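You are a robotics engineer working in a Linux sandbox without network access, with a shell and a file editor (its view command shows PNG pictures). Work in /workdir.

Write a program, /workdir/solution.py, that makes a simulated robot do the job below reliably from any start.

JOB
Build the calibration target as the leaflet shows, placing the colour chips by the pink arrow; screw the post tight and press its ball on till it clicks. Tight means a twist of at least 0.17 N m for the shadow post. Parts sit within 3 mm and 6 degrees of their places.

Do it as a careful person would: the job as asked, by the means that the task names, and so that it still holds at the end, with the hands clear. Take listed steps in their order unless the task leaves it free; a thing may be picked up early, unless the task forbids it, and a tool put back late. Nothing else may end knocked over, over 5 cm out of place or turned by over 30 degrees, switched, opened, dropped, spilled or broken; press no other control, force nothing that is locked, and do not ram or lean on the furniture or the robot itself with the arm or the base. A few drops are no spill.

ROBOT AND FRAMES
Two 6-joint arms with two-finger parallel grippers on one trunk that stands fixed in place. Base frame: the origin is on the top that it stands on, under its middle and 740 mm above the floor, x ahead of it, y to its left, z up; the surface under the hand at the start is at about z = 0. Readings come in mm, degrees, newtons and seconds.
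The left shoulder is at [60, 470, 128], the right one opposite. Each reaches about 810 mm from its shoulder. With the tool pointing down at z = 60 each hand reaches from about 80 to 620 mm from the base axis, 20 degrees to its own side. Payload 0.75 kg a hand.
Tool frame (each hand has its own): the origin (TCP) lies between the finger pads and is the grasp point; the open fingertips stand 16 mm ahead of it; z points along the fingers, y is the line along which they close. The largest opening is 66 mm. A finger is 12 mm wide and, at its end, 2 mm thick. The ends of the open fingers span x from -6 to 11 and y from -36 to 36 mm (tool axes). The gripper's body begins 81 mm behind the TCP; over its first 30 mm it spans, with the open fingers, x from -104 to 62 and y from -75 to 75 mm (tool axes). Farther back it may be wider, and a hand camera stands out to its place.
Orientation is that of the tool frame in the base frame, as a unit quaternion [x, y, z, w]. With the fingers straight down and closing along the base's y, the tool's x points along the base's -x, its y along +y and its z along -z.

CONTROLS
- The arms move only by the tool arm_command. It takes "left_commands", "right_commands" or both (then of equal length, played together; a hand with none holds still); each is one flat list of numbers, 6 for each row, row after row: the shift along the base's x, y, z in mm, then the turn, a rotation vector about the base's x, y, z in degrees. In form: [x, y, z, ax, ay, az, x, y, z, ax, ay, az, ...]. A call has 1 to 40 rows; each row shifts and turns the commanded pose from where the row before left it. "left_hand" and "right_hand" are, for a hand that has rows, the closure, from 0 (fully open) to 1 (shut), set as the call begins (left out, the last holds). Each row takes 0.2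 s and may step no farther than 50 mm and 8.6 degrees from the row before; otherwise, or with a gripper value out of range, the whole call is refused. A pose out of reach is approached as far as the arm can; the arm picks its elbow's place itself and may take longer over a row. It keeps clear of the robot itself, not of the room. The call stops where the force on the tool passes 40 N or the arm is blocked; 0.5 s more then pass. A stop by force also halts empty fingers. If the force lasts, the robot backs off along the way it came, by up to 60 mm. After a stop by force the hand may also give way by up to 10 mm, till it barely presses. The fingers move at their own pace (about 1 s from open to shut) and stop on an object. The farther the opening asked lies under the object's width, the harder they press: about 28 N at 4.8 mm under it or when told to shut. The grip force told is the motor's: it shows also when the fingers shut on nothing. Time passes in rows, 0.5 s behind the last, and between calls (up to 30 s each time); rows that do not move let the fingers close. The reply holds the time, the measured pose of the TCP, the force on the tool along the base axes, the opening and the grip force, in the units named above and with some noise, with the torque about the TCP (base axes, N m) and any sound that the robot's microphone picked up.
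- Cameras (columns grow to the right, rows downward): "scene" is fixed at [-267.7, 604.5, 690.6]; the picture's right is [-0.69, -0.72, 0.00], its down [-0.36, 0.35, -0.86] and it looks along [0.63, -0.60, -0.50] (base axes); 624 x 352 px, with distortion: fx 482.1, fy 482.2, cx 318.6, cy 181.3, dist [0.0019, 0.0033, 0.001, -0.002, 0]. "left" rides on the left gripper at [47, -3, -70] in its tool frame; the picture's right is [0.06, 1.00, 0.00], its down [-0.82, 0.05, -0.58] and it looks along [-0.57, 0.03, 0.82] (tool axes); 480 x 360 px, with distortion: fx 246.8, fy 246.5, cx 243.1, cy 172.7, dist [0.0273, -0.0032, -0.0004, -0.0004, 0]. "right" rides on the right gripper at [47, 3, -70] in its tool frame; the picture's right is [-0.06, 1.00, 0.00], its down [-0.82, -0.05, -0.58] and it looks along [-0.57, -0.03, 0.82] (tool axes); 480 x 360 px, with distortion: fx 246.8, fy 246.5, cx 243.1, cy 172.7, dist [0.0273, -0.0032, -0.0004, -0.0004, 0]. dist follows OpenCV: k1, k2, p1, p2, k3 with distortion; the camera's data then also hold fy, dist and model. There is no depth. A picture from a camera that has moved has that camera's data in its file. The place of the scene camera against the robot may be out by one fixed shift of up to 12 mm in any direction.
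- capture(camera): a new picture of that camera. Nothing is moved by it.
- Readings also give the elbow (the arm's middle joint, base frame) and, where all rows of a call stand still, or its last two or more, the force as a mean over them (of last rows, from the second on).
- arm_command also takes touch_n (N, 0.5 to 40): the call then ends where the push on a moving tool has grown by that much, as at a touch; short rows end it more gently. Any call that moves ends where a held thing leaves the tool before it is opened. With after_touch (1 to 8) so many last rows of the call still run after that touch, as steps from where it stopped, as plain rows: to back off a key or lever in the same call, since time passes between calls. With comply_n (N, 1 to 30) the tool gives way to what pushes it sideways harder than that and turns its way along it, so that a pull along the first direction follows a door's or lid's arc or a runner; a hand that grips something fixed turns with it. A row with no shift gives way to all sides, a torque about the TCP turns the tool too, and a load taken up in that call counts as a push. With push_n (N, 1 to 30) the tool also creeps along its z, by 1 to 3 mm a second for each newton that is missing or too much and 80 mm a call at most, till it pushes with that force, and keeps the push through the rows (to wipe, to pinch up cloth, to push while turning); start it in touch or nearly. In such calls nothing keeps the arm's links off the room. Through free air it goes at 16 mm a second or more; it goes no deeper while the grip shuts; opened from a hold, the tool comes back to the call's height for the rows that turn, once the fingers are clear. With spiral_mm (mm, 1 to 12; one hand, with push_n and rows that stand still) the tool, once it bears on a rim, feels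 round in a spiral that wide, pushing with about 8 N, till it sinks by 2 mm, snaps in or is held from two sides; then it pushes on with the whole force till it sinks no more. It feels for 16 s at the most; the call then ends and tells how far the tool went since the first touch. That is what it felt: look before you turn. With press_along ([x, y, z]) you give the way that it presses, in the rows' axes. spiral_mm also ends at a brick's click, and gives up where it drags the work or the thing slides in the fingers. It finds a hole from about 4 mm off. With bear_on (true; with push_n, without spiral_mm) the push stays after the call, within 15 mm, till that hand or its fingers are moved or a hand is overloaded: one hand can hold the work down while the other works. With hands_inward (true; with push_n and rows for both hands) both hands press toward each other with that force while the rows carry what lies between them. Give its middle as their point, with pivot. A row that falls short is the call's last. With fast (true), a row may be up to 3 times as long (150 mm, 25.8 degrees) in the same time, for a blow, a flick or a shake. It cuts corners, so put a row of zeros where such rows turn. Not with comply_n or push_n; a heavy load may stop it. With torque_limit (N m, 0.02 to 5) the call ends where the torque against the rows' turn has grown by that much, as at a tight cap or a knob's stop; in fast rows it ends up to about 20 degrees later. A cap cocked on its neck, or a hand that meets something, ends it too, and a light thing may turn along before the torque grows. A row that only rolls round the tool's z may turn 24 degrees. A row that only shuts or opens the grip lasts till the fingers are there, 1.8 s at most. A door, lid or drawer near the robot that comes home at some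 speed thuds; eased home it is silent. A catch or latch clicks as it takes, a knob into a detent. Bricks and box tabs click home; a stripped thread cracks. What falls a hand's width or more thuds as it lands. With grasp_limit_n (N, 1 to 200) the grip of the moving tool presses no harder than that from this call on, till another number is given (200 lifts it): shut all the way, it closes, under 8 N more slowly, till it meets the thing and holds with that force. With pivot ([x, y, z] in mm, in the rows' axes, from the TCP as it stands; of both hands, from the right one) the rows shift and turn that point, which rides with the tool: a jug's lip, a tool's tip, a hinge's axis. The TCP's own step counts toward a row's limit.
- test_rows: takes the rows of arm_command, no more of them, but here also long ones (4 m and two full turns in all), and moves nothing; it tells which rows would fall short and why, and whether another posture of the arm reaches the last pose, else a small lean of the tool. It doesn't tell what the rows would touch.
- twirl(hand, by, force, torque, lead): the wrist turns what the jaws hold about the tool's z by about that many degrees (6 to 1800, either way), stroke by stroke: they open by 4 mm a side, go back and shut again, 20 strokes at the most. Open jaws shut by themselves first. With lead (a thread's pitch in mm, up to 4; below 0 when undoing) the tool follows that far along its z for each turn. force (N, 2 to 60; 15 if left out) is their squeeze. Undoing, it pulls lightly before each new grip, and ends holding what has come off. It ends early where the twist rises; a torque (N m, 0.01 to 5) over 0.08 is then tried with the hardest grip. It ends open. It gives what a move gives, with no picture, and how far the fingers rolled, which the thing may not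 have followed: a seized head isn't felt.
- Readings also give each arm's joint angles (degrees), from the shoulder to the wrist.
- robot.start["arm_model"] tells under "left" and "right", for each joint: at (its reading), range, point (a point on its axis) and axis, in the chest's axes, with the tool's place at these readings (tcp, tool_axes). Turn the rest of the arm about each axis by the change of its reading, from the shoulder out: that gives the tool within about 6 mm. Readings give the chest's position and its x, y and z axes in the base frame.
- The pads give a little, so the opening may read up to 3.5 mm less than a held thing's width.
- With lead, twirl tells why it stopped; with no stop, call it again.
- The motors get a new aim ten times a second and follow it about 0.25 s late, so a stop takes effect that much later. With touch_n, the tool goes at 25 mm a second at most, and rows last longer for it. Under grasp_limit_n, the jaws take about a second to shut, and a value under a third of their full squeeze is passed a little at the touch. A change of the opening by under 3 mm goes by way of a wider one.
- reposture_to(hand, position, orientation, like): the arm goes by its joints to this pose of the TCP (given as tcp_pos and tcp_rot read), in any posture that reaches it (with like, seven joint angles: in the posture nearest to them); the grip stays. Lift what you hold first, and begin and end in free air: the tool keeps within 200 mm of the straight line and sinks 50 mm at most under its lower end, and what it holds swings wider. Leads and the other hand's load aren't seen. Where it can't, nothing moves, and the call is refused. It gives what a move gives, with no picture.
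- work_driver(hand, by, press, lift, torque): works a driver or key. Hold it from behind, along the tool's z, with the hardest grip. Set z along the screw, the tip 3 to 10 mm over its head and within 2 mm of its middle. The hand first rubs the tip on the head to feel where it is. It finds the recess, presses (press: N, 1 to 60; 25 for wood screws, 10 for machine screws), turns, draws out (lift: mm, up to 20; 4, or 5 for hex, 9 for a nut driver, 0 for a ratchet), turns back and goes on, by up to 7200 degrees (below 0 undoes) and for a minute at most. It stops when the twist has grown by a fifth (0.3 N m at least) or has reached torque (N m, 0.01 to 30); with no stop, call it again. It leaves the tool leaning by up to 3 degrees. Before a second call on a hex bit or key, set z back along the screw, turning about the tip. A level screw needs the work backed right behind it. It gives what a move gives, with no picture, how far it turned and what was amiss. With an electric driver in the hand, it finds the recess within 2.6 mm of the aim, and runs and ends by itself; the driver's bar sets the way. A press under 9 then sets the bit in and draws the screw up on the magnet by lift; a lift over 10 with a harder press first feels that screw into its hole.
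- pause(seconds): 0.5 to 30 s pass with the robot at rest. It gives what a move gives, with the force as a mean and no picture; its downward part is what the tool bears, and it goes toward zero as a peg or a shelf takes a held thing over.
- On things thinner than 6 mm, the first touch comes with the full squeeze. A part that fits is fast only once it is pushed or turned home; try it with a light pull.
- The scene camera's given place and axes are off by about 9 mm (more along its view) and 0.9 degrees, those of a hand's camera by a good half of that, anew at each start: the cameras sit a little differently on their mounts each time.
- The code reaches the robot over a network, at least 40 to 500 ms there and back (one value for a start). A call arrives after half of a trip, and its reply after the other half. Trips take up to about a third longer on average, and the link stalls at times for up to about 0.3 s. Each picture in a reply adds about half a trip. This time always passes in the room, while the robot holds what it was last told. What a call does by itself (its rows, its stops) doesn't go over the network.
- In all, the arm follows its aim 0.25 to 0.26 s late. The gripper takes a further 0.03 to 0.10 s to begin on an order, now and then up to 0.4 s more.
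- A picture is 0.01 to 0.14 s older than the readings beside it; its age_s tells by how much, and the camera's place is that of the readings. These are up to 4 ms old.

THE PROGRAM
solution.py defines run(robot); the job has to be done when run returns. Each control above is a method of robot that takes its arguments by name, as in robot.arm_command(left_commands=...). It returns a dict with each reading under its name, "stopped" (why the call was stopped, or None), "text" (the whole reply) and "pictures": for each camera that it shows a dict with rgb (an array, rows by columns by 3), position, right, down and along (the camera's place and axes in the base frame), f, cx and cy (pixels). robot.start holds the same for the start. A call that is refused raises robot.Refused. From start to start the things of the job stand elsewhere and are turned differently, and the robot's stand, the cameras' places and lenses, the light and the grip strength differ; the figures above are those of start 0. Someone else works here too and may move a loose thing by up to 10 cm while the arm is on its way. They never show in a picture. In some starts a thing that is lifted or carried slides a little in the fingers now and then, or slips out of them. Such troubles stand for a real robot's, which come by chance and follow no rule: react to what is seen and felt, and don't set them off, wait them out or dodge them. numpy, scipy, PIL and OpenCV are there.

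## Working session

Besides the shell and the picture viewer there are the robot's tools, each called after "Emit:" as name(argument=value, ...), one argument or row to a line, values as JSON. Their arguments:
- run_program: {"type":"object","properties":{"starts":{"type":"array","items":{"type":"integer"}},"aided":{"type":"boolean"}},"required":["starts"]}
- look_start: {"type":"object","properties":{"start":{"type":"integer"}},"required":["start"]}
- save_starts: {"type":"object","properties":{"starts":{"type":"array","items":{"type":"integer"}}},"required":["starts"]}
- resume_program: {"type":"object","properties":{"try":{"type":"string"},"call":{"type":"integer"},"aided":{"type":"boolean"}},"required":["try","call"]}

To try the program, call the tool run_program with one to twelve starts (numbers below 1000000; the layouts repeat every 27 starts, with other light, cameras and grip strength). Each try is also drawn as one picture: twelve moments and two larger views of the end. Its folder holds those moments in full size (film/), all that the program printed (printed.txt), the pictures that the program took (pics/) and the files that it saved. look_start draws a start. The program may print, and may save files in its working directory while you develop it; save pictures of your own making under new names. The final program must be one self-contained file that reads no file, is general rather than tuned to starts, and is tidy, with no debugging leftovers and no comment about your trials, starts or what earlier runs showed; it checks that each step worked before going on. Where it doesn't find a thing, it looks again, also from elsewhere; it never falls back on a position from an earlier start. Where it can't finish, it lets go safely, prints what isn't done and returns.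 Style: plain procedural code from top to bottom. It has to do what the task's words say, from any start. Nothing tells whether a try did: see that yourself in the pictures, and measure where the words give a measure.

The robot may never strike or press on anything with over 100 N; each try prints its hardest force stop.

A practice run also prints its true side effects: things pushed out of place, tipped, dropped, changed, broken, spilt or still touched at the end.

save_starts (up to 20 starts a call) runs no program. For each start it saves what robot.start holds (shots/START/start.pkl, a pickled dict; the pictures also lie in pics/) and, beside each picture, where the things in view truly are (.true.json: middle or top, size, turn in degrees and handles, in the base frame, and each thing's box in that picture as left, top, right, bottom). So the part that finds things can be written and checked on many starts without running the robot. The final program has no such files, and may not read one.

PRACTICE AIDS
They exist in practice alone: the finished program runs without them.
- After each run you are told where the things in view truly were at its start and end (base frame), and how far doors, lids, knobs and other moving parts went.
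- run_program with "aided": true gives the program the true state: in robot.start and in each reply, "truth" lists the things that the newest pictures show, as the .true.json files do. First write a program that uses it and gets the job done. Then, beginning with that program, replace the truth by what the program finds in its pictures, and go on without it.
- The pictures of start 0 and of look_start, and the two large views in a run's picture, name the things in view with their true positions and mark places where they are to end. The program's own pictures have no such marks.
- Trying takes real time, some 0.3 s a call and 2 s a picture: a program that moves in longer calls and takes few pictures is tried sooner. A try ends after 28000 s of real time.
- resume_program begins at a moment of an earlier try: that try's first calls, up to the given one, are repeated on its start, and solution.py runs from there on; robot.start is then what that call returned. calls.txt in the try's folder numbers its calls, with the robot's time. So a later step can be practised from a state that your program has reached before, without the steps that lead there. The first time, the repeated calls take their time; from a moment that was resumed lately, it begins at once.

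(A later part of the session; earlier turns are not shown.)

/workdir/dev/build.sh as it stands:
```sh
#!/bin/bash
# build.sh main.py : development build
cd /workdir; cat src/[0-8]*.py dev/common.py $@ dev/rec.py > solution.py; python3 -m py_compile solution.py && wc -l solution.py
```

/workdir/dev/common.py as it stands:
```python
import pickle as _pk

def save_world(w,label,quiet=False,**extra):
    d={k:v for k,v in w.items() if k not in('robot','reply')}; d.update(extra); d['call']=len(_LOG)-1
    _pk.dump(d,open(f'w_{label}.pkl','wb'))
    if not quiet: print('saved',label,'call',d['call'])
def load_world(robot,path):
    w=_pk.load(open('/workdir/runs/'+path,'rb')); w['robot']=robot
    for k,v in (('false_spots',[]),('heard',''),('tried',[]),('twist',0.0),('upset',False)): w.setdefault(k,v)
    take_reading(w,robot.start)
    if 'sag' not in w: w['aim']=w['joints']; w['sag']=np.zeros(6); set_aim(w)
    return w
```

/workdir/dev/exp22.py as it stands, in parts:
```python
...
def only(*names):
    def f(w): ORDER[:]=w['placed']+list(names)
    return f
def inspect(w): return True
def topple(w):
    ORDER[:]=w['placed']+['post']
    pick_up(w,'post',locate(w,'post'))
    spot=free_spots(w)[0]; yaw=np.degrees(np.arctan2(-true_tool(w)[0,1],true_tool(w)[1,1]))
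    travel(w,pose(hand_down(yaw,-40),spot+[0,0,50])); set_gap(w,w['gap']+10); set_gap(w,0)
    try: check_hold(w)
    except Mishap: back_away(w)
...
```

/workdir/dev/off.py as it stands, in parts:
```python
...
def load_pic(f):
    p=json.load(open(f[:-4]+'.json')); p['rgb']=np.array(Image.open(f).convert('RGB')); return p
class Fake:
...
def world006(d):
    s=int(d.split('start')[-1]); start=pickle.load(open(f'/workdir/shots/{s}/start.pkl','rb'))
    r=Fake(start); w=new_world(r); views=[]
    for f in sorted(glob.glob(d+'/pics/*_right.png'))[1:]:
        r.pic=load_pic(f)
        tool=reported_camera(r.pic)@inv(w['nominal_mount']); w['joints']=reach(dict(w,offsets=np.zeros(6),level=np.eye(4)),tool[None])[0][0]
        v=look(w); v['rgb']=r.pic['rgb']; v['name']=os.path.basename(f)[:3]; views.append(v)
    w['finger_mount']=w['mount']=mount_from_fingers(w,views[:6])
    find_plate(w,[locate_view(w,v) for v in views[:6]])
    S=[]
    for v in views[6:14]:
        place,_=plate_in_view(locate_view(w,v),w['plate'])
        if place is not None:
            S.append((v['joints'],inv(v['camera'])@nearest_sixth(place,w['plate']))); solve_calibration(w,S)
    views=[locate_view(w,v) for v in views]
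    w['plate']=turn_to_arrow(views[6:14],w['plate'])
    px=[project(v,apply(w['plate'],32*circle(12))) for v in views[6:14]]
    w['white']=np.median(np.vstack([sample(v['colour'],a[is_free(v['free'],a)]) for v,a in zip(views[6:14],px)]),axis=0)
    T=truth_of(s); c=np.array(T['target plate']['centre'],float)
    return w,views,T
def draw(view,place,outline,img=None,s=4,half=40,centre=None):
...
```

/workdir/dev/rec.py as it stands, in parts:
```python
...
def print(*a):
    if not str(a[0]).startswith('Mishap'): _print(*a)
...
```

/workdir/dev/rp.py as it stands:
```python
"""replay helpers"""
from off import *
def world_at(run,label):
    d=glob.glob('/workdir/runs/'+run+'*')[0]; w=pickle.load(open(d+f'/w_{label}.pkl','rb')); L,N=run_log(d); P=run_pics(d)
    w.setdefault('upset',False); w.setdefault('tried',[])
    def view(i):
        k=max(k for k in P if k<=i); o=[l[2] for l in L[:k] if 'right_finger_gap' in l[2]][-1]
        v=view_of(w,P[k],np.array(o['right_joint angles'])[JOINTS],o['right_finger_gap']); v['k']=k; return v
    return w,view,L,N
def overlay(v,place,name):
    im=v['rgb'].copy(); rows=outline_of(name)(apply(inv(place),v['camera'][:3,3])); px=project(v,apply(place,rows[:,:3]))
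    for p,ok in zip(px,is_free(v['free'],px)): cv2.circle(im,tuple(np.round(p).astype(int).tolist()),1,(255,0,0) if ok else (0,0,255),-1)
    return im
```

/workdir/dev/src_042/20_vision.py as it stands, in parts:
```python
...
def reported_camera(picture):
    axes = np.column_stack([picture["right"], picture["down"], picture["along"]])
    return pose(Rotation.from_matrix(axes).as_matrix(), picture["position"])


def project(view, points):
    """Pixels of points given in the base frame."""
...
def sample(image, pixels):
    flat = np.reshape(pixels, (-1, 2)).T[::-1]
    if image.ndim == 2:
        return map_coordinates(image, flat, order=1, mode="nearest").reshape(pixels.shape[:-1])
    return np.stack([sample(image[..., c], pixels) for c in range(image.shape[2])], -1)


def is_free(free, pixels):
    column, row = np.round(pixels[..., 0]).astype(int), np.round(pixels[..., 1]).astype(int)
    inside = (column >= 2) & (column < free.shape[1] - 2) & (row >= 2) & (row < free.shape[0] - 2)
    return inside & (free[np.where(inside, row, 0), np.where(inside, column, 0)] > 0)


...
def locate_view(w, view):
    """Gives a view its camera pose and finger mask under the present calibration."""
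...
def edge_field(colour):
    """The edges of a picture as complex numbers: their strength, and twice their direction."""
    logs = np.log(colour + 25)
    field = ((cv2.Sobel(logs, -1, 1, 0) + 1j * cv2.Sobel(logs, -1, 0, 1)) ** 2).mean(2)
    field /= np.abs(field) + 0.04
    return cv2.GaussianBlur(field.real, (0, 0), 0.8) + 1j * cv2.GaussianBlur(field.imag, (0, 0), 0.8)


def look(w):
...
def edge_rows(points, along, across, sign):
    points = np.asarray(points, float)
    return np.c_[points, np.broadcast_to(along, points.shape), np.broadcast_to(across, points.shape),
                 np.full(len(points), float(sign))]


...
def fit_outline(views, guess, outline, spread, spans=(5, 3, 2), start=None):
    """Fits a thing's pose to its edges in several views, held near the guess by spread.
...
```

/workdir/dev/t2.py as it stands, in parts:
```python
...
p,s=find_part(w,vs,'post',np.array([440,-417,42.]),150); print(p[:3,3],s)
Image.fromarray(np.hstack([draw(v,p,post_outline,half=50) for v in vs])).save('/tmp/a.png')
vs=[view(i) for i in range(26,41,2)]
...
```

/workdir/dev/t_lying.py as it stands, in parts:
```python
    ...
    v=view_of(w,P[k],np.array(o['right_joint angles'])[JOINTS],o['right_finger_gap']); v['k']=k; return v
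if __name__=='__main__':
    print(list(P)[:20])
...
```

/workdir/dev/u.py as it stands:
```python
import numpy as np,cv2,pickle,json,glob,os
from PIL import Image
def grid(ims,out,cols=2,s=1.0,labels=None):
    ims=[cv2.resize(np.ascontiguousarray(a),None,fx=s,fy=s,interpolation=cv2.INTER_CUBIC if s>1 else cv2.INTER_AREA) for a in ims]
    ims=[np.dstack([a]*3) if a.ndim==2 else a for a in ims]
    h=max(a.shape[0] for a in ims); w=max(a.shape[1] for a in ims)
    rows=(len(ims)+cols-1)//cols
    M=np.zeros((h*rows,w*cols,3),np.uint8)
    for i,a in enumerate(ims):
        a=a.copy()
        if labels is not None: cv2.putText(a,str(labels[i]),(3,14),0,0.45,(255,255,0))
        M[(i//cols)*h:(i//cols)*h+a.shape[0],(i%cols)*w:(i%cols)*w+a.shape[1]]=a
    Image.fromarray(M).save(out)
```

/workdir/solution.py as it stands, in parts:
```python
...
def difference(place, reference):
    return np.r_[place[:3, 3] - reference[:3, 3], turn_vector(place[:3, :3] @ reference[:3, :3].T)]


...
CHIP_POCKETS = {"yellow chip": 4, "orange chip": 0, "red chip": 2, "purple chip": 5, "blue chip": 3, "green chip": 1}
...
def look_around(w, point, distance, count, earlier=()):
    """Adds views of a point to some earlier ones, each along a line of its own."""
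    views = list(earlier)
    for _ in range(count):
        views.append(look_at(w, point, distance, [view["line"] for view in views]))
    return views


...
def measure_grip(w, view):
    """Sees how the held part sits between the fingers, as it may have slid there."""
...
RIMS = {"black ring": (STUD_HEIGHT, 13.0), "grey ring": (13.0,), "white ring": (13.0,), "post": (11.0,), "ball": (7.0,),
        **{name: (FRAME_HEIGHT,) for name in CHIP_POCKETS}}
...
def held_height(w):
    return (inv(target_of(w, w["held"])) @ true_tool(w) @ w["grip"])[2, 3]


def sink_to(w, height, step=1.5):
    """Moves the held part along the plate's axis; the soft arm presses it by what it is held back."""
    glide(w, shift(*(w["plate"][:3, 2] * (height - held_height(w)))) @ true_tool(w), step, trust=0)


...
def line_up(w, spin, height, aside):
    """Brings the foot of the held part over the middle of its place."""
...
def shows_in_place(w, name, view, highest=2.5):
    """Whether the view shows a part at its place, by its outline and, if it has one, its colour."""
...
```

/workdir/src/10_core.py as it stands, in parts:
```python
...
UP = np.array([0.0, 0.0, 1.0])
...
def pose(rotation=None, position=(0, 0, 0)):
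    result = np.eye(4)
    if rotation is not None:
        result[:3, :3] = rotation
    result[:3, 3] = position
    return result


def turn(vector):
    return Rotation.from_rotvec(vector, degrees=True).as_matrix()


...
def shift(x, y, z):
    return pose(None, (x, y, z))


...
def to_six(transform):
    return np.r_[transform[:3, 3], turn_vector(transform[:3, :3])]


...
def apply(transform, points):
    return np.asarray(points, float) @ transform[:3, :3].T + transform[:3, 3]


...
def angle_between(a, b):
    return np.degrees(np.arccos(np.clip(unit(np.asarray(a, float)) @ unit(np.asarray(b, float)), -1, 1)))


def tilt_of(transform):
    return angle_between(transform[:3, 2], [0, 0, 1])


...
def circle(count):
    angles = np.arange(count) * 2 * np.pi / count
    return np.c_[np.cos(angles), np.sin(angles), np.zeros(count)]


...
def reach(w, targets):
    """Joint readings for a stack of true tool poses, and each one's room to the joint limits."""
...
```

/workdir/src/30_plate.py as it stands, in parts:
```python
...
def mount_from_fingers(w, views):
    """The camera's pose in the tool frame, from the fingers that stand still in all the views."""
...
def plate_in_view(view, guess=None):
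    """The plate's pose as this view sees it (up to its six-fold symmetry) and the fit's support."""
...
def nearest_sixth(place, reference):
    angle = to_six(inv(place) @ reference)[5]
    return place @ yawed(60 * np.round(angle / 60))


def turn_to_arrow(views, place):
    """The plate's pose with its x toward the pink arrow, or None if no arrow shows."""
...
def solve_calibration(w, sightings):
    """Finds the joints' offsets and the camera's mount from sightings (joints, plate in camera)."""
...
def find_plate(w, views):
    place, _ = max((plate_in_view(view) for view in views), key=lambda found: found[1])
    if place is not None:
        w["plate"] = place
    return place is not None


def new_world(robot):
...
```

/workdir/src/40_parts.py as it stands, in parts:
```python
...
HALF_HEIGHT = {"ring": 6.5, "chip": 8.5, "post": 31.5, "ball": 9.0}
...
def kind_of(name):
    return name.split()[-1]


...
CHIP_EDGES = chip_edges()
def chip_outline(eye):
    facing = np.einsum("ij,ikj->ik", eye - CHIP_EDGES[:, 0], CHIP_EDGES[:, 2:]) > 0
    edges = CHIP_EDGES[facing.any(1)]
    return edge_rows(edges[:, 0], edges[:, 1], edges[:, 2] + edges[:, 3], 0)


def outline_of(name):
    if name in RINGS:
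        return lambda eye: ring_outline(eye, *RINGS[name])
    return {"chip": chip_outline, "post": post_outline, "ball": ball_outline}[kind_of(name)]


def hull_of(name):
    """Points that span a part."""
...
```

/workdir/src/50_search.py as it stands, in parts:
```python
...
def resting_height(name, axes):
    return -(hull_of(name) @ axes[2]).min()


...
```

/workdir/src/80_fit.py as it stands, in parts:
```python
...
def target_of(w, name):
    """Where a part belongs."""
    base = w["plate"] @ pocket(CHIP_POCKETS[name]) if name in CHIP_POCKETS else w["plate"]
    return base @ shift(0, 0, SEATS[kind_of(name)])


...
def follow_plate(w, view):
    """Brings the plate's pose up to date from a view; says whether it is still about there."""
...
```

View /workdir/runs/043_start129/film.png

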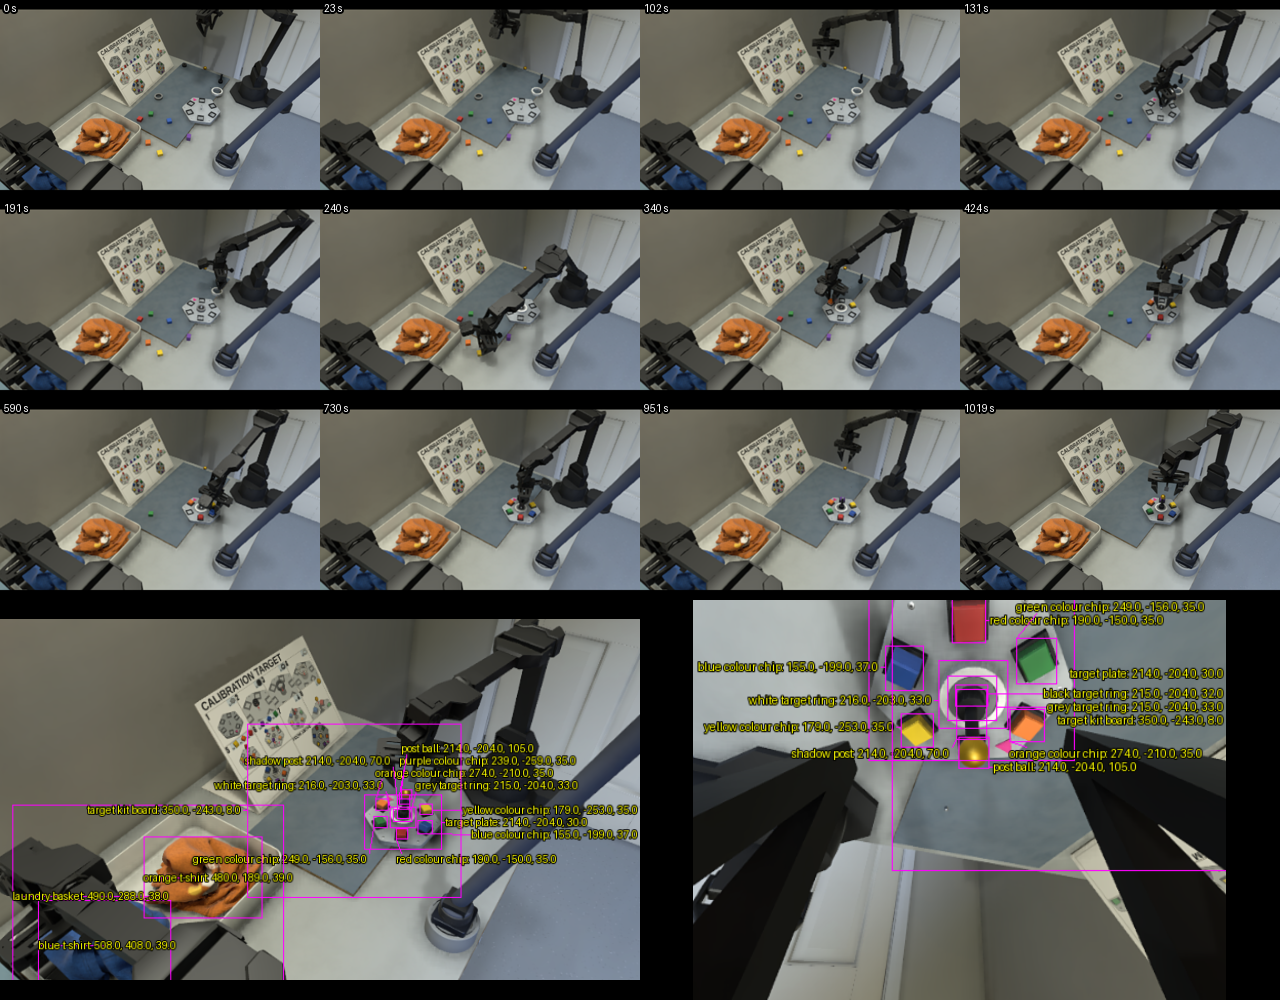

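```bash
cd /workdir/dev; cat > fin.py <<'E'
"""offline world from the pictures of a final-build run"""
from off import *
def calls_of(d): return [(int(l.split()[0]),float(l.split()[1]),l.split()[3]) for l in open(d+'/calls.txt')]
def world_of(run):
    d=glob.glob('/workdir/runs/'+run)[0]; s=int(d.split('start')[-1]); start=pickle.load(open(f'/workdir/shots/{s%27}/start.pkl','rb'))
    fs=sorted(glob.glob(d+'/pics/*_right.png'),key=lambda f:int(os.path.basename(f).split('_')[0]))
    caps=[c for c in calls_of(d) if c[2]=='capture']; fs=fs[len(fs)-len(caps):]
    r=Fake(start); w=new_world(r); views=[]
    for f,c in zip(fs,caps):
        r.pic=load_pic(f)
        tool=reported_camera(r.pic)@inv(w['nominal_mount']); w['joints']=reach(dict(w,offsets=np.zeros(6),level=np.eye(4)),tool[None])[0][0]
        v=look(w); v['rgb']=r.pic['rgb']; v['call'],v['t']=c[:2]; views.append(v)
    w['finger_mount']=w['mount']=mount_from_fingers(w,views[:8])
    find_plate(w,[locate_view(w,v) for v in views[:8]])
    S=[]
    for v in views[8:16]:
        place,_=plate_in_view(locate_view(w,v),w['plate'])
        if place is not None:
            S.append((v['joints'],inv(v['camera'])@nearest_sixth(place,w['plate']))); solve_calibration(w,S)
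    views=[locate_view(w,v) for v in views]
    w['plate']=turn_to_arrow(views[8:16],w['plate'])
    px=[project(v,apply(w['plate'],32*circle(12))) for v in views[8:16]]
    w['white']=np.median(np.vstack([sample(v['colour'],a[is_free(v['free'],a)]) for v,a in zip(views[8:16],px)]),axis=0)
    return w,views
def sheet(ims,n,path='/tmp/a.png'):
    ims=list(ims)
    while len(ims)%n: ims.append(ims[0]*0)
    Image.fromarray(np.vstack([np.hstack(ims[i:i+n]) for i in range(0,len(ims),n)])).save(path)
def tag(im,text):
    im=im.copy(); cv2.putText(im,str(text),(4,18),0,0.6,(255,255,0),2); return im
E
cat > t3.py <<'E'
from fin import *
w,V=world_of('043_start129'); print(w['plate'][:3,3],tilt_of(w['plate']))
name='blue chip'; T=target_of(w,name); ims=[]
for v in V:
    if v['t']<480: continue
    px=project(v,T[:3,3]); dist=norm(v['camera'][:3,3]-T[:3,3])
    if not is_free(np.ones_like(v['free']),px) or dist>260: continue
    w2=dict(w,placed=[],held=None,parts={}); follow_plate(w2,v); T2=target_of(w2,name)
    p,s,_=fit_outline([v],T2,chip_outline,[2,2,2,8,8,4],(4,3,2,2))
    p1,s1,_=fit_outline([v],T2,chip_outline,[1,1,1,2,2,2],(4,3,2,2))
    print(v['call'],v['t'],round(dist),round(s,2),to_six(inv(T2)@p),round(s1,2),to_six(inv(T2)@p1))
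    ims.append(tag(draw(v,T2,lambda e:chip_outline(e)[:0],s=2,half=60),v['call']))
sheet(ims[:32],8)
E
python3 t3.py
```

```text
[ 212.77 -207.31   26.  ] 0.0
248 532.0 127 0.45 [ 0.89 -0.13 -0.61 -6.32 -2.41 -0.21] 0.41 [ 0.68 -0.48 -0.26 -0.59  0.02 -0.28]
254 544.5 96 0.35 [-1.09  0.04  1.74  2.26  2.38 -2.24] 0.29 [-0.19 -0.61  0.28  0.97  0.33  0.59]
257 550.0 95 0.37 [ 0.62 -0.12  0.11 -3.09 -5.92  0.39] 0.31 [-0.01 -0.04  0.1   0.43 -0.81 -0.29]
267 577.8 123 0.43 [ 0.23 -1.25 -0.98  1.72  1.13 -0.05] 0.41 [ 0.28 -0.79  0.04 -0.06  0.07 -0.12]
273 590.5 96 0.39 [-0.28 -0.92  0.4  -3.54 -0.49  2.29] 0.33 [-0.39 -0.58  0.03 -1.1  -0.2   1.87]
277 598.3 96 0.36 [-0.43  0.1   1.61  0.27 -3.06 -1.1 ] 0.28 [-0.52 -0.29  0.4  -0.22 -0.34 -1.58]
281 606.3 96 0.28 [ 0.32 -0.27 -0.26 -1.82  1.32 -0.68] 0.27 [ 0.46  0.21 -0.3  -0.08  0.29  0.24]
286 614.2 131 0.53 [-0.65  0.44  1.9  -4.97  2.79 -1.89] 0.4 [-0.23  0.09 -0.1  -1.38 -0.09  0.08]
329 707.1 150 0.38 [ 0.15  0.88 -0.05 -8.42  1.68  0.45] 0.28 [-0.47  1.17 -0.05 -0.76  0.26  0.06]
334 717.3 142 0.31 [-0.13  0.51  0.23 -1.18  2.04  5.05] 0.27 [-0.45 -0.1  -0.14  0.42 -0.16 -0.41]
338 725.2 140 0.29 [-0.41 -0.01  0.77 -1.58  2.84  4.59] 0.24 [-0.14 -0.12 -0.07  0.11 -0.26  0.04]
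346 742.2 139 0.33 [ 0.25  0.41  0.57 -7.59  1.81  2.03] 0.27 [-0.05  0.77  0.3  -0.37  0.21  0.9 ]
352 763.6 152 0.62 [ -0.3   -0.34   2.12 -10.04   0.62   0.6 ] 0.33 [ 0.28 -0.5  -0.06 -0.27 -0.45 -0.02]
357 778.5 136 0.4 [-0.49  0.75  1.07 -3.81 -0.67 -1.47] 0.41 [-0.08  1.    0.71 -0.68 -0.04 -0.83]
371 811.7 128 0.4 [-0.47  0.99  1.15 -0.95 -0.35 -0.6 ] 0.41 [-0.06  1.18  0.77  0.25  0.   -0.43]
384 843.6 133 0.32 [-0.92 -0.15  1.69 -7.12 -1.84 -4.01] 0.38 [ 0.13  1.26  0.65 -0.57  0.08 -0.22]
396 874.3 131 0.45 [-0.26  1.41  0.96 -1.17 -2.94 -1.62] 0.28 [ 0.19  0.11  0.19 -0.18 -0.08 -0.04]
421 918.0 104 0.57 [ 1.22 -0.16 -0.09 -9.21 -0.24  0.23] 0.29 [ 0.05  0.21 -0.25 -0.03  0.91 -0.07]
430 930.0 144 0.61 [ 0.41  1.06  1.45 -5.12 -0.64  1.53] 0.53 [ 0.77  0.52 -0.24 -0.83 -0.05  1.03]
445 969.8 174 0.5 [-0.17  0.26  0.73  1.75  4.02 -0.66] 0.54 [ 0.87  0.18  0.38  0.83 -0.57 -0.46]
452 984.9 159 0.53 [-0.02  0.05  0.23  2.1   2.76  0.14] 0.49 [-0.09 -0.08  0.08  0.54  0.77 -0.22]
454 987.9 159 0.53 [-0.27  0.41 -0.06  4.89 -2.69  0.67] 0.48 [-0.21  0.19 -0.04  0.73 -1.31 -0.13]
461 999.6 193 0.63 [ 1.19 -0.16  0.82  5.26  3.39 -0.3 ] 0.54 [ 1.18 -0.42  0.54  0.49  1.42 -0.39]
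463 1002.2 245 0.64 [ 0.95 -1.   -0.15 -8.73 -3.35  0.09] 0.46 [ 0.48 -0.01  0.06 -0.76 -0.26 -0.54]
467 1015.6 238 0.75 [ 0.01  0.83  0.74 -8.32  0.06 -0.14] 0.61 [ 0.    0.75  0.65 -0.19  0.08 -0.11]
```

View /tmp/a.png

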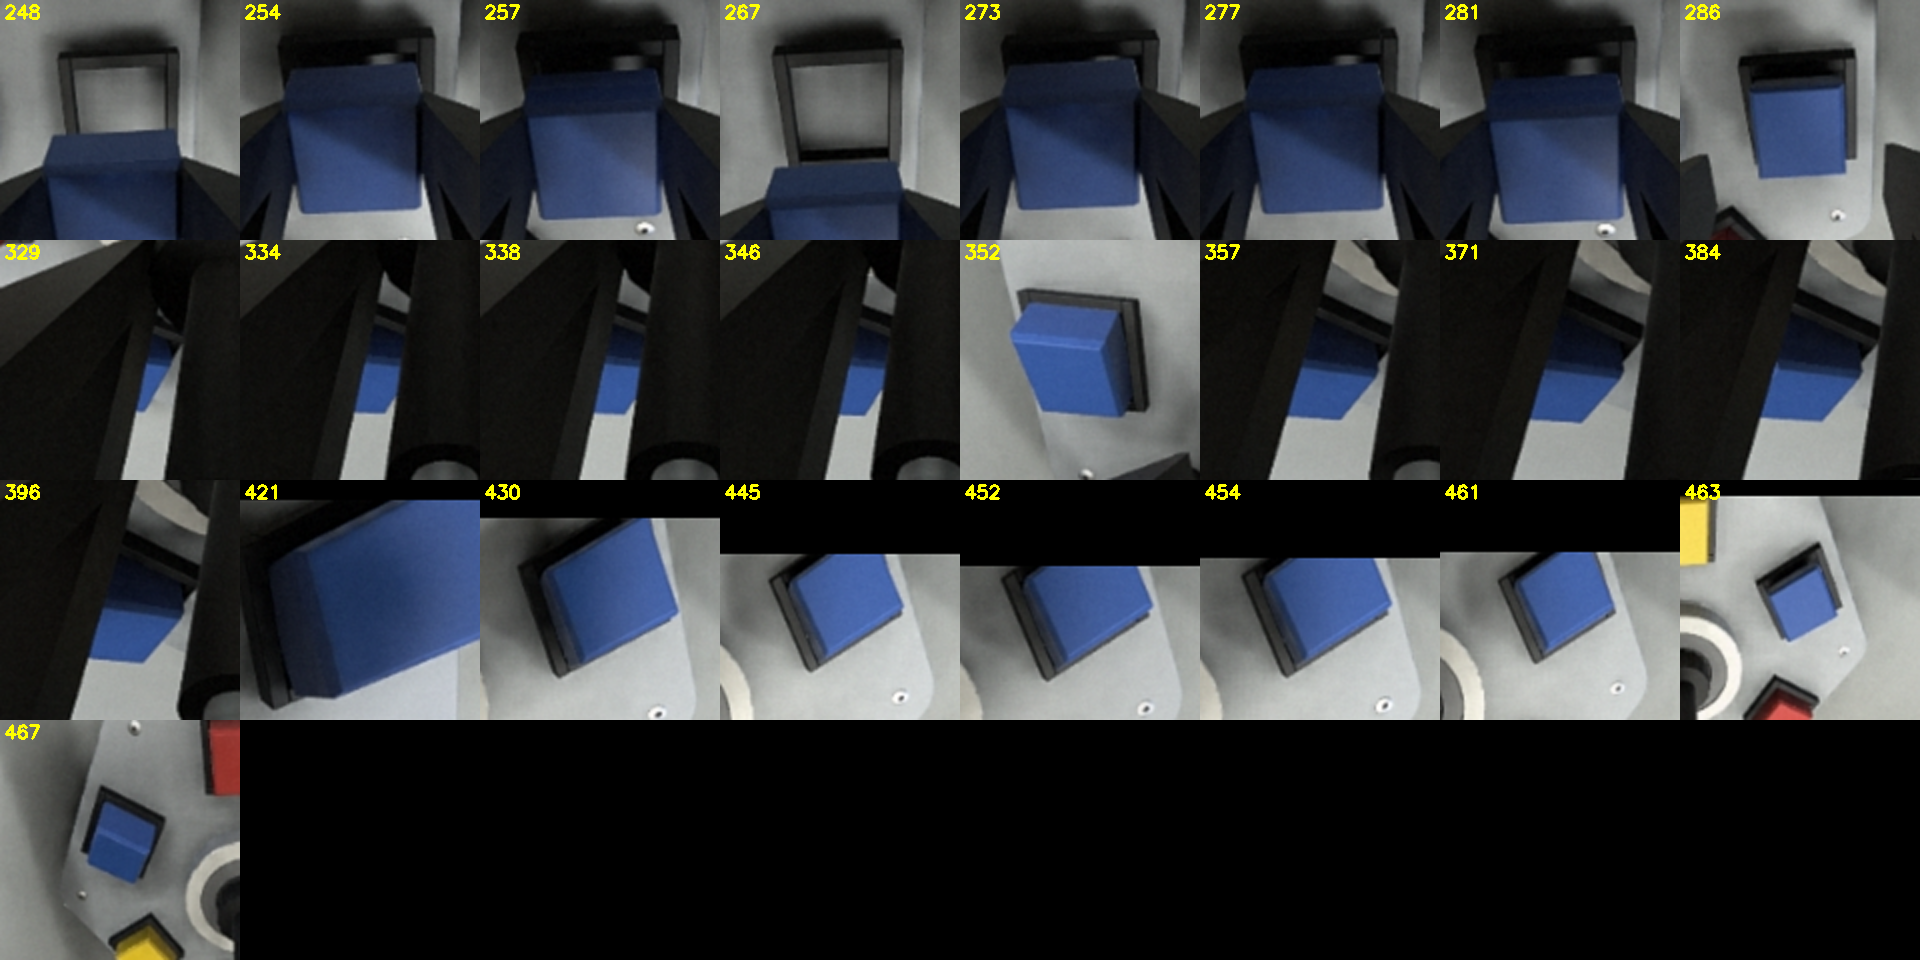

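```bash
cd /workdir/dev; cat > mk_fin.py <<'E'
from fin import *
import sys
for d in sys.argv[1:]:
    run=os.path.basename(d); w,V=world_of(run)
    for v in V: v.pop('edges'); v.pop('grey'); v.pop('colour')
    w.pop('robot'); w.pop('reply'); pickle.dump((w,V),open(f'/tmp/W_{run}.pkl','wb')); print(run,len(V),w['plate'][:3,3],round(tilt_of(w['plate']),1),flush=True)
E
cat >> fin.py <<'E'
def cached(run):
    w,V=pickle.load(open(f'/tmp/W_{run}.pkl','rb'))
    for v in V:
        v['colour']=cv2.GaussianBlur(np.asarray(v['rgb'],np.float32),(0,0),0.7); v['grey']=cv2.cvtColor(v['colour'],cv2.COLOR_RGB2GRAY); v['edges']=edge_field(v['colour'])
    return w,V
E
df -h /tmp | tail -1; ls -d ../runs/043_* | xargs -P2 -n6 python3 mk_fin.py
python3 - <<'E'
import pickle,glob,numpy as np
np.set_printoptions(precision=1,suppress=True,linewidth=200)
R={}
for d in sorted(glob.glob('/workdir/runs/033_*')):
    L,N=pickle.load(open(d+'/log.pkl','rb'))
    for i,k,n in N:
        if k=='sunk' and n['to']==-1.3: R.setdefault(n['name'].split()[-1],[]).append(n['at'][2])
for k,v in R.items(): print(k,np.sort(v))
E
```

```text
/dev/vda        252G  4.7G   77G   6% /
043_start126 94 [ 361.39 -195.19   26.  ] 0.0
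043_start109 101 [ 375.73 -255.67   26.  ] 0.0
043_start110 89 [ 270.8  -182.09   26.  ] 0.0
043_start128 87 [ 315.88 -216.38   26.  ] 0.0
043_start115 97 [ 365.33 -188.91   26.  ] 0.0
043_start129 107 [ 212.77 -207.31   26.  ] 0.0
043_start122 99 [ 192.63 -247.56   23.17] 4.9
043_start130 95 [ 215.24 -204.64   25.01] 6.1
043_start133 85 [ 354.56 -187.47   26.  ] 0.0
043_start123 99 [ 361.4  -192.07   26.  ] 0.0
043_start134 91 [ 354.97 -186.17   26.  ] 0.0
043_start125 94 [ 356.36 -185.44   26.  ] 0.0
ring [-1.1 -1.  -0.9 -0.8 -0.8 -0.7 -0.7 -0.7 -0.7 -0.6 -0.6 -0.6 -0.6 -0.5 -0.5 -0.5 -0.5 -0.4 -0.4 -0.4 -0.3 -0.3 -0.2 -0.1 -0.  -0.   0.   0.1  0.1  0.2  0.3  0.3  0.3  0.5  1.   1.2]
chip [-1.2 -1.1 -1.1 -1.  -1.  -0.9 -0.9 -0.8 -0.8 -0.8 -0.8 -0.7 -0.7 -0.7 -0.7 -0.7 -0.7 -0.6 -0.6 -0.6 -0.6 -0.5 -0.5 -0.5 -0.4 -0.4 -0.4 -0.4 -0.3 -0.2 -0.2 -0.1 -0.1 -0.1 -0.1 -0.1 -0.  -0.  -0.
  0.   0.   0.1  0.1  0.1  0.2  0.2  0.2  0.2  0.2  0.3  0.3  0.4  0.4  0.6  0.6  0.6  0.7  0.8  0.8  0.9  0.9  0.9  0.9  1.   1.1  1.2  1.2  1.3  1.4  1.9  2.1  2.6  3.1  3.1  3.2]
```

```bash
cd /workdir; cp solution.py dev/solution_043.py; python3 - <<'E'
import pickle,glob
for d in sorted(glob.glob('/workdir/runs/033_*')):
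    w=pickle.load(open(d+'/w_white.pkl','rb')); print(d[-12:],w['call'],w['plate'][:3,3].round(),round(float(__import__('numpy').degrees(__import__('numpy').arccos(min(1,w['plate'][2,2])))),1))
E
python3 - <<'E'
s=open('/workdir/dev/exp22.py').read(); s=s[:s.index('def topple')]
s+='''
_RNG=np.random.default_rng(5)
def insert(w,spin):
    name=w['held']; a=_RNG.integers(4)*np.pi/2+_RNG.choice([0,0,0,0.5]); size=_RNG.uniform(1.2,2.4); aside=size*np.array([np.cos(a),np.sin(a)])
    line_up(w,spin,RIMS[name][0]+2,aside); sink_to(w,1.7,2); h1=held_height(w); sink_to(w,-1.3,2); h2=held_height(w)
    g=w['grip'].copy(); measure_grip(w,look(w))
    print(name,'aside',aside,'h',round(h1,1),round(h2,1),'grip change',difference(w['grip'],g),'h',round(held_height(w),1)); return True
def confirm(w,name,highest=2.5):
    view=look(w); follow_plate(w,view); shows_in_place(w,name,view)
def inspect(w):
    views=look_around(w,target_of(w,'post')[:3,3],220,3)
    for v in views: follow_plate(w,v)
    return True
CASES={}
for _r in ('033_start57','033_start64','033_start77','033_start28'):
    CASES[_r]=(_pk.load(open(f'/workdir/runs/{_r}/w_white.pkl','rb'))['call'],'white',only(*CHIP_POCKETS))
'''
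open('/workdir/dev/exp23.py','w').write(s)
E
bash dev/build.sh dev/exp23.py
```

```text
/033_start28 92 [ 375. -256.   26.] 0.2
/033_start36 93 [ 365. -207.   26.] 0.1
/033_start39 90 [ 307. -223.   26.] 0.3
/033_start57 100 [ 370. -185.   26.] 0.1
/033_start59 96 [ 368. -181.   26.] 0.1
/033_start64 102 [ 362. -190.   26.] 0.1
/033_start65 119 [ 358. -196.   26.] 0.1
/033_start67 96 [ 392. -194.   26.] 0.1
/033_start70 110 [ 364. -185.   26.] 0.1
/033_start73 93 [ 355. -185.   26.] 0.2
/033_start77 103 [ 363. -191.   26.] 0.3
/033_start78 92 [ 360. -195.   26.] 0.1
1931 solution.py
```

Emit:
resume_program(
  try="033_start57",
  call=100,
)

```text
start 57: the program ran to its end; ended at 450 s after 142 calls; force stops 0; side effects: none; picture: runs/044_start57/film.png
truly, at the start (base frame, mm): target plate middle [360.0, -187.0, 30.0], turned -90.0 degrees; black target ring middle [326.0, -439.0, 17.0], turned -95.0 degrees; grey target ring middle [460.0, -519.0, 14.0], turned 8.0 degrees; white target ring middle [256.0, -370.0, 17.0], turned -127.0 degrees; red colour chip middle [430.0, 13.0, 19.0], turned -82.0 degrees; orange colour chip middle [385.0, 2.0, 19.0], turned 102.0 degrees; yellow colour chip middle [267.0, 45.0, 19.0], turned 173.0 degrees; green colour chip middle [467.0, -33.0, 19.0], turned 6.0 degrees; blue colour chip middle [299.0, -45.0, 19.0], turned -170.0 degrees; purple colour chip middle [195.0, -66.0, 9.0], turned 24.0 degrees; shadow post middle [418.0, -423.0, 42.0], turned -61.0 degrees; post ball middle [285.0, -486.0, 20.0], turned 10.0 degrees; blue t-shirt middle [508.0, 408.0, 39.0], its own corners (two of the hem, then the upper outer ends) [[569.0, 433.0, 5.0], [518.0, 386.0, 5.0], [401.0, 419.0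, 5.0], [484.0, 448.0, 5.0]], the middle of its top edge [492.0, 428.0, 82.0], 17% lying open; laundry basket middle [490.0, 287.0, 38.0], turned -180.0 degrees; target kit board middle [360.0, -232.0, 8.0], turned -90.0 degrees; orange t-shirt middle [480.0, 189.0, 39.0], its own corners (two of the hem, then the upper outer ends) [[475.0, 108.0, 6.0], [457.0, 184.0, 5.0], [578.0, 205.0, 5.0], [407.0, 128.0, 7.0]], the middle of its top edge [533.0, 281.0, 6.0], 17% lying open
truly, at the end (base frame, mm): target plate middle [360.0, -187.0, 30.0], turned -90.0 degrees; black target ring middle [360.0, -186.0, 33.0], turned -61.0 degrees; grey target ring middle [360.0, -186.0, 33.0], turned 141.0 degrees; white target ring middle [359.0, -186.0, 33.0], turned -112.0 degrees; red colour chip middle [420.0, -187.0, 37.0], turned -91.0 degrees; orange colour chip middle [334.0, -237.0, 41.0], turned 150.0 degrees; yellow colour chip middle [330.0, -135.0, 35.0], turned 121.0 degrees; green colour chip middle [390.0, -238.0, 35.0], turned 30.0 degrees; blue colour chip middle [391.0, -133.0, 38.0], turned 151.0 degrees; purple colour chip middle [300.0, -187.0, 35.0], turned 0.0 degrees; shadow post middle [418.0, -423.0, 42.0], turned -61.0 degrees; post ball middle [285.0, -486.0, 20.0], turned 10.0 degrees; target kit board middle [360.0, -232.0, 8.0], turned -90.0 degrees; blue t-shirt middle [508.0, 408.0, 39.0], its own corners (two of the hem, then the upper outer ends) [[569.0, 433.0, 5.0], [518.0, 386.0, 5.0], [401.0, 419.0, 5.0], [484.0, 448.0, 5.0]], the middle of its top edge [492.0, 428.0, 82.0], 17% lying open; leaflet middle [630.0, -188.0, 133.0], turned -90.0 degrees; laundry basket middle [490.0, 287.0, 38.0], turned -180.0 degrees
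case 033_start57 100
yellow chip aside [-1.9  -1.04] h 0.6 -0.1 grip change [-0.    0.04  0.03 -0.05  0.16 -0.26] h -0.3
orange chip aside [0.   1.54] h 5.4 5.4 grip change [-0.03  0.06  0.05  0.03 -0.14  0.06] h 5.1
red chip aside [-0.   -1.66] h 4.9 4.7 grip change [-0.07  0.04  0.09  0.02 -0.   -0.03] h 4.9
purple chip aside [-1.25  0.  ] h 4.2 1.3 grip change [-0.78  0.13  0.16 -0.17 -2.21  0.36] h 1.1
blue chip aside [2.4 0. ] h 5.6 5.6 grip change [ 0.06  0.07 -0.06  0.02  0.05 -0.18] h 5.5
green chip aside [1.48 0.  ] h 2.5 2.4 grip change [-0.02  0.24 -0.02  0.    0.38  0.22] h 2.4
Not done: the post is not tight
cpu 8.3 calls 142
```

Emit:
resume_program(
  try="033_start28",
  call=92,
)

```text
start 28: the program ran to its end; ended at 411 s after 156 calls; force stops 0; side effects: none; picture: runs/045_start28/film.png
truly, at the start (base frame, mm): target plate middle [371.0, -252.0, 30.0], turned 164.0 degrees; black target ring middle [235.0, -533.0, 7.0], turned -4.0 degrees; grey target ring middle [152.0, -186.0, 7.0], turned -169.0 degrees; white target ring middle [456.0, -446.0, 17.0], turned 149.0 degrees; red colour chip middle [382.0, -3.0, 19.0], turned 162.0 degrees; orange colour chip middle [296.0, 76.0, 9.0], turned 69.0 degrees; yellow colour chip middle [254.0, 88.0, 9.0], turned -179.0 degrees; green colour chip middle [443.0, -40.0, 19.0], turned -43.0 degrees; blue colour chip middle [330.0, -31.0, 19.0], turned -4.0 degrees; purple colour chip middle [193.0, -17.0, 11.0], turned 80.0 degrees; shadow post middle [211.0, -353.0, 42.0], turned 154.0 degrees; post ball middle [196.0, -451.0, 10.0], turned 99.0 degrees; target kit board middle [360.0, -232.0, 8.0], turned -90.0 degrees; orange t-shirt middle [480.0, 189.0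, 39.0], its own corners (two of the hem, then the upper outer ends) [[475.0, 108.0, 6.0], [457.0, 184.0, 5.0], [578.0, 205.0, 5.0], [407.0, 128.0, 7.0]], the middle of its top edge [533.0, 281.0, 6.0], 17% lying open; leaflet middle [630.0, -188.0, 133.0], turned -90.0 degrees; laundry basket middle [490.0, 287.0, 38.0], turned -180.0 degrees
truly, at the end (base frame, mm): target plate middle [371.0, -252.0, 30.0], turned 164.0 degrees; black target ring middle [371.0, -252.0, 33.0], turned 100.0 degrees; grey target ring middle [370.0, -252.0, 33.0], turned 145.0 degrees; white target ring middle [370.0, -252.0, 33.0], turned 179.0 degrees; red colour chip middle [355.0, -309.0, 35.0], turned 75.0 degrees; orange colour chip middle [329.0, -209.0, 35.0], turned 45.0 degrees; yellow colour chip middle [429.0, -237.0, 35.0], turned -166.0 degrees; green colour chip middle [314.0, -267.0, 37.0], turned -75.0 degrees; blue colour chip middle [414.0, -296.0, 37.0], turned -44.0 degrees; purple colour chip middle [387.0, -194.0, 35.0], turned 164.0 degrees; shadow post middle [211.0, -353.0, 42.0], turned 154.0 degrees; post ball middle [196.0, -451.0, 10.0], turned 99.0 degrees; target kit board middle [360.0, -232.0, 8.0], turned -90.0 degrees; leaflet middle [630.0, -188.0, 133.0], turned -90.0 degrees; blue t-shirt middle [508.0, 408.0, 39.0], its own corners (two of the hem, then the upper outer ends) [[569.0, 433.0, 5.0], [518.0, 386.0, 5.0], [401.0, 419.0, 5.0], [484.0, 448.0, 5.0]], the middle of its top edge [492.0, 428.0, 82.0], 17% lying open; laundry basket middle [490.0, 287.0, 38.0], turned -180.0 degrees
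case 033_start28 92
yellow chip aside [-1.9  -1.04] h 6.3 5.4 grip change [ 0.04 -0.05 -0.1  -0.12 -0.57 -0.09] h 4.4
orange chip aside [0.   1.54] h 2.3 0.9 grip change [  1.18  -0.25  -2.12  -0.06 -29.12  -0.37] h 2.9
red chip aside [-0.   -1.66] h 3.3 1.7 grip change [-1.43 -0.18  1.79 -0.15 -1.37  0.11] h 0.2
79 laid down purple chip
purple chip aside [-1.25  0.  ] h 1.9 -0.7 grip change [ -1.29  -0.05   0.96   0.01 -12.4   -0.17] h -1.1
blue chip aside [2.4 0. ] h 5.5 5.4 grip change [-0.06  0.1   0.09  0.12  0.16 -0.28] h 5.2
green chip aside [1.48 0.  ] h 6.2 5.6 grip change [ 0.23 -0.07  0.1  -0.    0.13 -0.1 ] h 5.8
Not done: the post is not tight
cpu 9.9 calls 156
```

```bash
cd /workdir/dev; cat > seat_data.py <<'E'
from rp import *
BAD={'044_start57':{'red chip','orange chip','blue chip'},'045_start28':{'green chip','blue chip'}}
out=[]
for d in sorted(glob.glob('/workdir/runs/033_*'))+glob.glob('/workdir/runs/04[45]_*'):
    run=os.path.basename(d); w,view,L,N=world_at(run,'green')
    last={}
    for i,k,n in N:
        if k=='sunk' and n['name'] not in('post','ball'): last[n['name']]=i
    plates={i:n['plate'] for i,k,n in N if k=='plate' and n['share']>0.55}
    caps=[i for i,l in enumerate(L) if l[0]=='capture']
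    def slim(i):
        v=view(i); v={k:x for k,x in v.items() if k not in('colour','grey','edges')}
        v['plate']=plates.get(i); return v
    ends=[i for i in caps[-3:]]
    for name,i0 in last.items():
        first=[i for i,k,n in N if k=='verify' and n['name']==name and i>i0][0]
        out.append(dict(run=run,name=name,bad=name in BAD.get(run,()),first=slim(first),ends=[slim(i) for i in ends],w={k:x for k,x in w.items()}))
    print(run,len(last),flush=True)
pickle.dump(out,open('/tmp/seat.pkl','wb'))
E
python3 seat_data.py
cat > seat1.py <<'E'
from rp import *
def full(v):
    v=dict(v); v['colour']=cv2.GaussianBlur(np.asarray(v['rgb'],np.float32),(0,0),0.7); v['grey']=cv2.cvtColor(v['colour'],cv2.COLOR_RGB2GRAY); v['edges']=edge_field(v['colour']); return v
D=pickle.load(open('/tmp/seat.pkl','rb'))
def hyp(name,tilts):
    out=[]
    for tilt in tilts:
        for about in circle(4 if kind_of(name)=='chip' else 6):
            axes=turn(tilt*about); out.append(pose(axes,UP*(resting_height(name,axes)-HALF_HEIGHT[kind_of(name)])))
    return out
if __name__=='__main__':
    for e in D:
        if 'chip' not in e['name']: continue
        v=full(e['first']); w=dict(e['w'],plate=v['plate']); T=target_of(w,e['name']); o=outline_of(e['name'])
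        p0,s0,_=fit_outline([v],T,o,[1,1,1,2,2,2],(4,3,2,2))
        F=[fit_outline([v],T@h,o,[1,1,1,2,2,2],(4,3,2,2)) for h in hyp(e['name'],[10])+[shift(0,0,5)]]
        p1,s1,_=max(F,key=lambda f:f[1])
        e['r']=(s0,s1,to_six(inv(T)@p0),to_six(inv(T)@p1))
    R=sorted([e for e in D if 'r' in e],key=lambda e:e['r'][0]-e['r'][1])
    for e in R[:22]: print(e['run'],e['name'][:6],'BAD' if e['bad'] else '   ',round(e['r'][0],2),round(e['r'][1],2),e['r'][2].round(1),e['r'][3].round(1))
    print([i for i,e in enumerate(R) if e['bad']],np.percentile([e['r'][0] for e in R if not e['bad']],[0,5,25,50]))
E
python3 seat1.py
```

```text
033_start28 9
033_start36 9
033_start39 9
033_start57 9
033_start59 9
033_start64 9
033_start65 9
033_start67 9
033_start70 9
033_start73 9
033_start77 9
033_start78 9
044_start57 6
045_start28 6
044_start57 red ch BAD 0.44 0.58 [-0.9 -0.6 -0.3 -0.7 -0.5  0.1] [  0.2   0.2   1.9   0.8 -11.8  -0.1]
044_start57 blue c BAD 0.42 0.55 [ 0.3 -0.3  0.4 -0.2 -0.5 -0.1] [-0.9 -0.   5.2 -0.3  0.7 -0.3]
045_start28 red ch     0.58 0.71 [-0.5 -0.5 -0.1  0.3 -0.3  0.4] [-0.4 -0.3  0.8 12.1 -0.2 -0.3]
045_start28 blue c BAD 0.48 0.57 [-0.3  0.6  0.1  0.  -1.4  2.4] [  0.1   0.1   1.6   0.2 -11.8   3.2]
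045_start28 yellow     0.55 0.63 [-0.2 -0.2 -0.3  0.3  0.  -0. ] [-0.  -0.6  1.6 -8.8 -0.1 -0.1]
033_start28 yellow     0.54 0.63 [-0.3  0.3 -0.3  0.1 -0.1  0.1] [ 0.  -0.1  1.8 -9.7  0.1 -0.1]
033_start73 blue c     0.59 0.68 [-0.5 -0.1 -0.5 -0.1  0.2 -0.2] [ 0.2 -0.   1.6 -0.2 -8.9 -0.2]
033_start65 red ch     0.49 0.57 [-0.5  0.4 -0.1  0.1 -0.  -0.4] [ -0.4   0.5   1.2   0.5 -11.3  -0. ]
045_start28 green  BAD 0.5 0.58 [-0.  -0.1  0.2 -0.2  0.5  0.4] [-0.6 -0.1  2.1 -0.1  8.9  0.2]
033_start59 blue c     0.56 0.64 [-0.5 -0.1 -0.4 -0.1  0.2  0.1] [ 0.5 -0.   1.7  0.1 -8.5  0.2]
033_start78 orange     0.59 0.66 [ 0.1  0.1 -0.2 -0.2  0.1 -0. ] [-0.2 -0.3  1.9  0.5  7.4 -0.2]
033_start28 red ch     0.65 0.72 [-0.3  0.2 -0.3  0.1  0.5  0.3] [ 0.4  0.2  1.5  0.2 10.   0.2]
033_start64 purple     0.58 0.64 [ 0.2  0.  -0.2 -0.3  0.8  0. ] [ 0.1  0.1  1.2  0.1 10.8  0.4]
033_start73 purple     0.54 0.6 [ 0.7 -0.  -0.5  0.4  0.7 -0. ] [ 0.6 -0.1  0.8  0.2 10.7  0.1]
044_start57 orange BAD 0.41 0.46 [-0.5  0.4  0.1 -0.2  1.9  0.1] [-0.1  1.2  1.6 -8.8  0.3 -1.3]
033_start70 blue c     0.55 0.6 [ 0.3  0.2  0.2 -0.1 -2.3 -0.6] [-0.4  0.4  1.8  0.2 -8.6 -0.5]
033_start39 green      0.61 0.65 [ 0.6  0.5  0.4 -0.3  0.1  0.1] [-0.1  0.8  1.3 -0.3  9.8 -1.1]
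033_start57 orange     0.63 0.68 [ 0.  -0.2 -0.1 -0.1 -0.1  0.3] [ 0.4 -0.1  1.2 -0.1 10.9 -0.1]
033_start70 red ch     0.59 0.63 [-0.2  0.  -0.1 -0.4 -0.2 -0.1] [ 0.5  0.2  1.7  0.1 -7.8 -0.1]
033_start77 red ch     0.54 0.58 [-0.  -0.2 -0.2  0.2 -0.4 -0.2] [ 0.1 -0.4  1.9  0.  -6.7 -0.1]
033_start67 blue c     0.65 0.69 [ 0.4 -0.6 -0.1  1.3 -0.1  0.2] [-0.2 -1.1  1.   0.5  6.7  0.6]
044_start57 green      0.61 0.65 [-0.3 -0.6 -0.1 -1.1 -0.2 -0.1] [-0.3  0.3  1.7  7.8  0.2 -0.1]
[0, 1, 3, 8, 14] [0.49 0.54 0.6  0.65]
```

```bash
cd /workdir/dev; cat > seat2.py <<'E'
from seat1 import *
def sil(eye):
    facing=np.einsum("ij,ikj->ik",eye-CHIP_EDGES[:,0],CHIP_EDGES[:,2:])>0
    e=CHIP_EDGES[(facing.sum(1)==1)&(CHIP_EDGES[:,0,2]>-3)]
    return edge_rows(e[:,0],e[:,1],e[:,2]+e[:,3],0)
def upper(eye):
    r=chip_outline(eye); return r[r[:,2]>-3]
def anchored(w,v,name,others):
    v=full(v)
    if v['plate'] is None: return None
    v['camera']=w['plate']@inv(v['plate'])@v['camera']
    return v
if __name__=='__main__':
  for label,o in (('sil',sil),('upper',upper),('all',chip_outline)):
    R=[]
    for e in D:
        if 'chip' not in e['name']: continue
        w=e['w']; T=target_of(w,e['name']); first=anchored(w,e['first'],0,0); ends=[anchored(w,v,0,0) for v in e['ends']]; ends=[v for v in ends if v is not None]
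        for v2 in ends:
            if not is_free(v2['free'],project(v2,apply(T,hull_of(e['name'])))).all(): continue
            ang=angle_between(first['camera'][:3,3]-T[:3,3],v2['camera'][:3,3]-T[:3,3])
            if ang<30: continue
            vs=[first,v2]
            F=[fit_outline(vs,T,o,[2,2,2,10,10,3],(4,3,2,2),T@h) for h in [np.eye(4)]+hyp(e['name'],[10])+[shift(0,0,5)]]
            p,s,_=max(F,key=lambda f:f[1]); er=to_six(inv(T)@p)
            R.append((e['bad'],norm(er[3:5]),er[2],s,F[0][1],ang,e['run'],e['name']))
    G=np.array([r[1:6] for r in R if not r[0]]); print(label,len(G),'good tilt',np.percentile(G[:,0],[50,90,99,100]),'z',np.percentile(G[:,1],[0,50,90,99,100]),'share',np.percentile(G[:,2],[0,5,50]))
    for r in R:
        if r[0]: print('   bad',np.array(r[1:6]),r[6:])
E
python3 seat2.py
```

```text
sil 73 good tilt [1.73 4.01 8.73 8.94] z [-1.49 -0.62 -0.3   1.    2.49] share [0.5  0.61 0.81]
   bad [ 4.61  0.89  0.48  0.4  68.3 ] ('044_start57', 'orange chip')
   bad [17.17  1.83  0.93  0.9  70.93] ('044_start57', 'red chip')
   bad [ 5.24  2.97  0.75  0.75 39.81] ('044_start57', 'blue chip')
   bad [12.7   2.01  0.81  0.77 55.54] ('045_start28', 'blue chip')
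   bad [ 5.6   1.33  0.76  0.76 65.1 ] ('045_start28', 'green chip')
upper 73 good tilt [1.61 2.9  8.67 8.93] z [-5.01 -0.61 -0.19  0.38  0.45] share [0.43 0.5  0.66]
   bad [ 8.66  2.4   0.43  0.37 68.3 ] ('044_start57', 'orange chip')
   bad [18.26  1.85  0.74  0.74 70.93] ('044_start57', 'red chip')
   bad [16.63  3.2   0.59  0.57 39.81] ('044_start57', 'blue chip')
   bad [18.39  2.31  0.78  0.78 55.54] ('045_start28', 'blue chip')
   bad [ 9.82  1.79  0.62  0.61 65.1 ] ('045_start28', 'green chip')
all 73 good tilt [2.85 5.78 6.95 6.96] z [-1.89 -0.58  0.31  1.66  1.7 ] share [0.44 0.51 0.63]
   bad [ 6.51  0.82  0.46  0.42 68.3 ] ('044_start57', 'orange chip')
   bad [16.59  2.11  0.72  0.72 70.93] ('044_start57', 'red chip')
   bad [ 6.14  3.24  0.53  0.5  39.81] ('044_start57', 'blue chip')
   bad [18.15  2.36  0.74  0.73 55.54] ('045_start28', 'blue chip')
   bad [10.05  2.11  0.61  0.61 65.1 ] ('045_start28', 'green chip')
```

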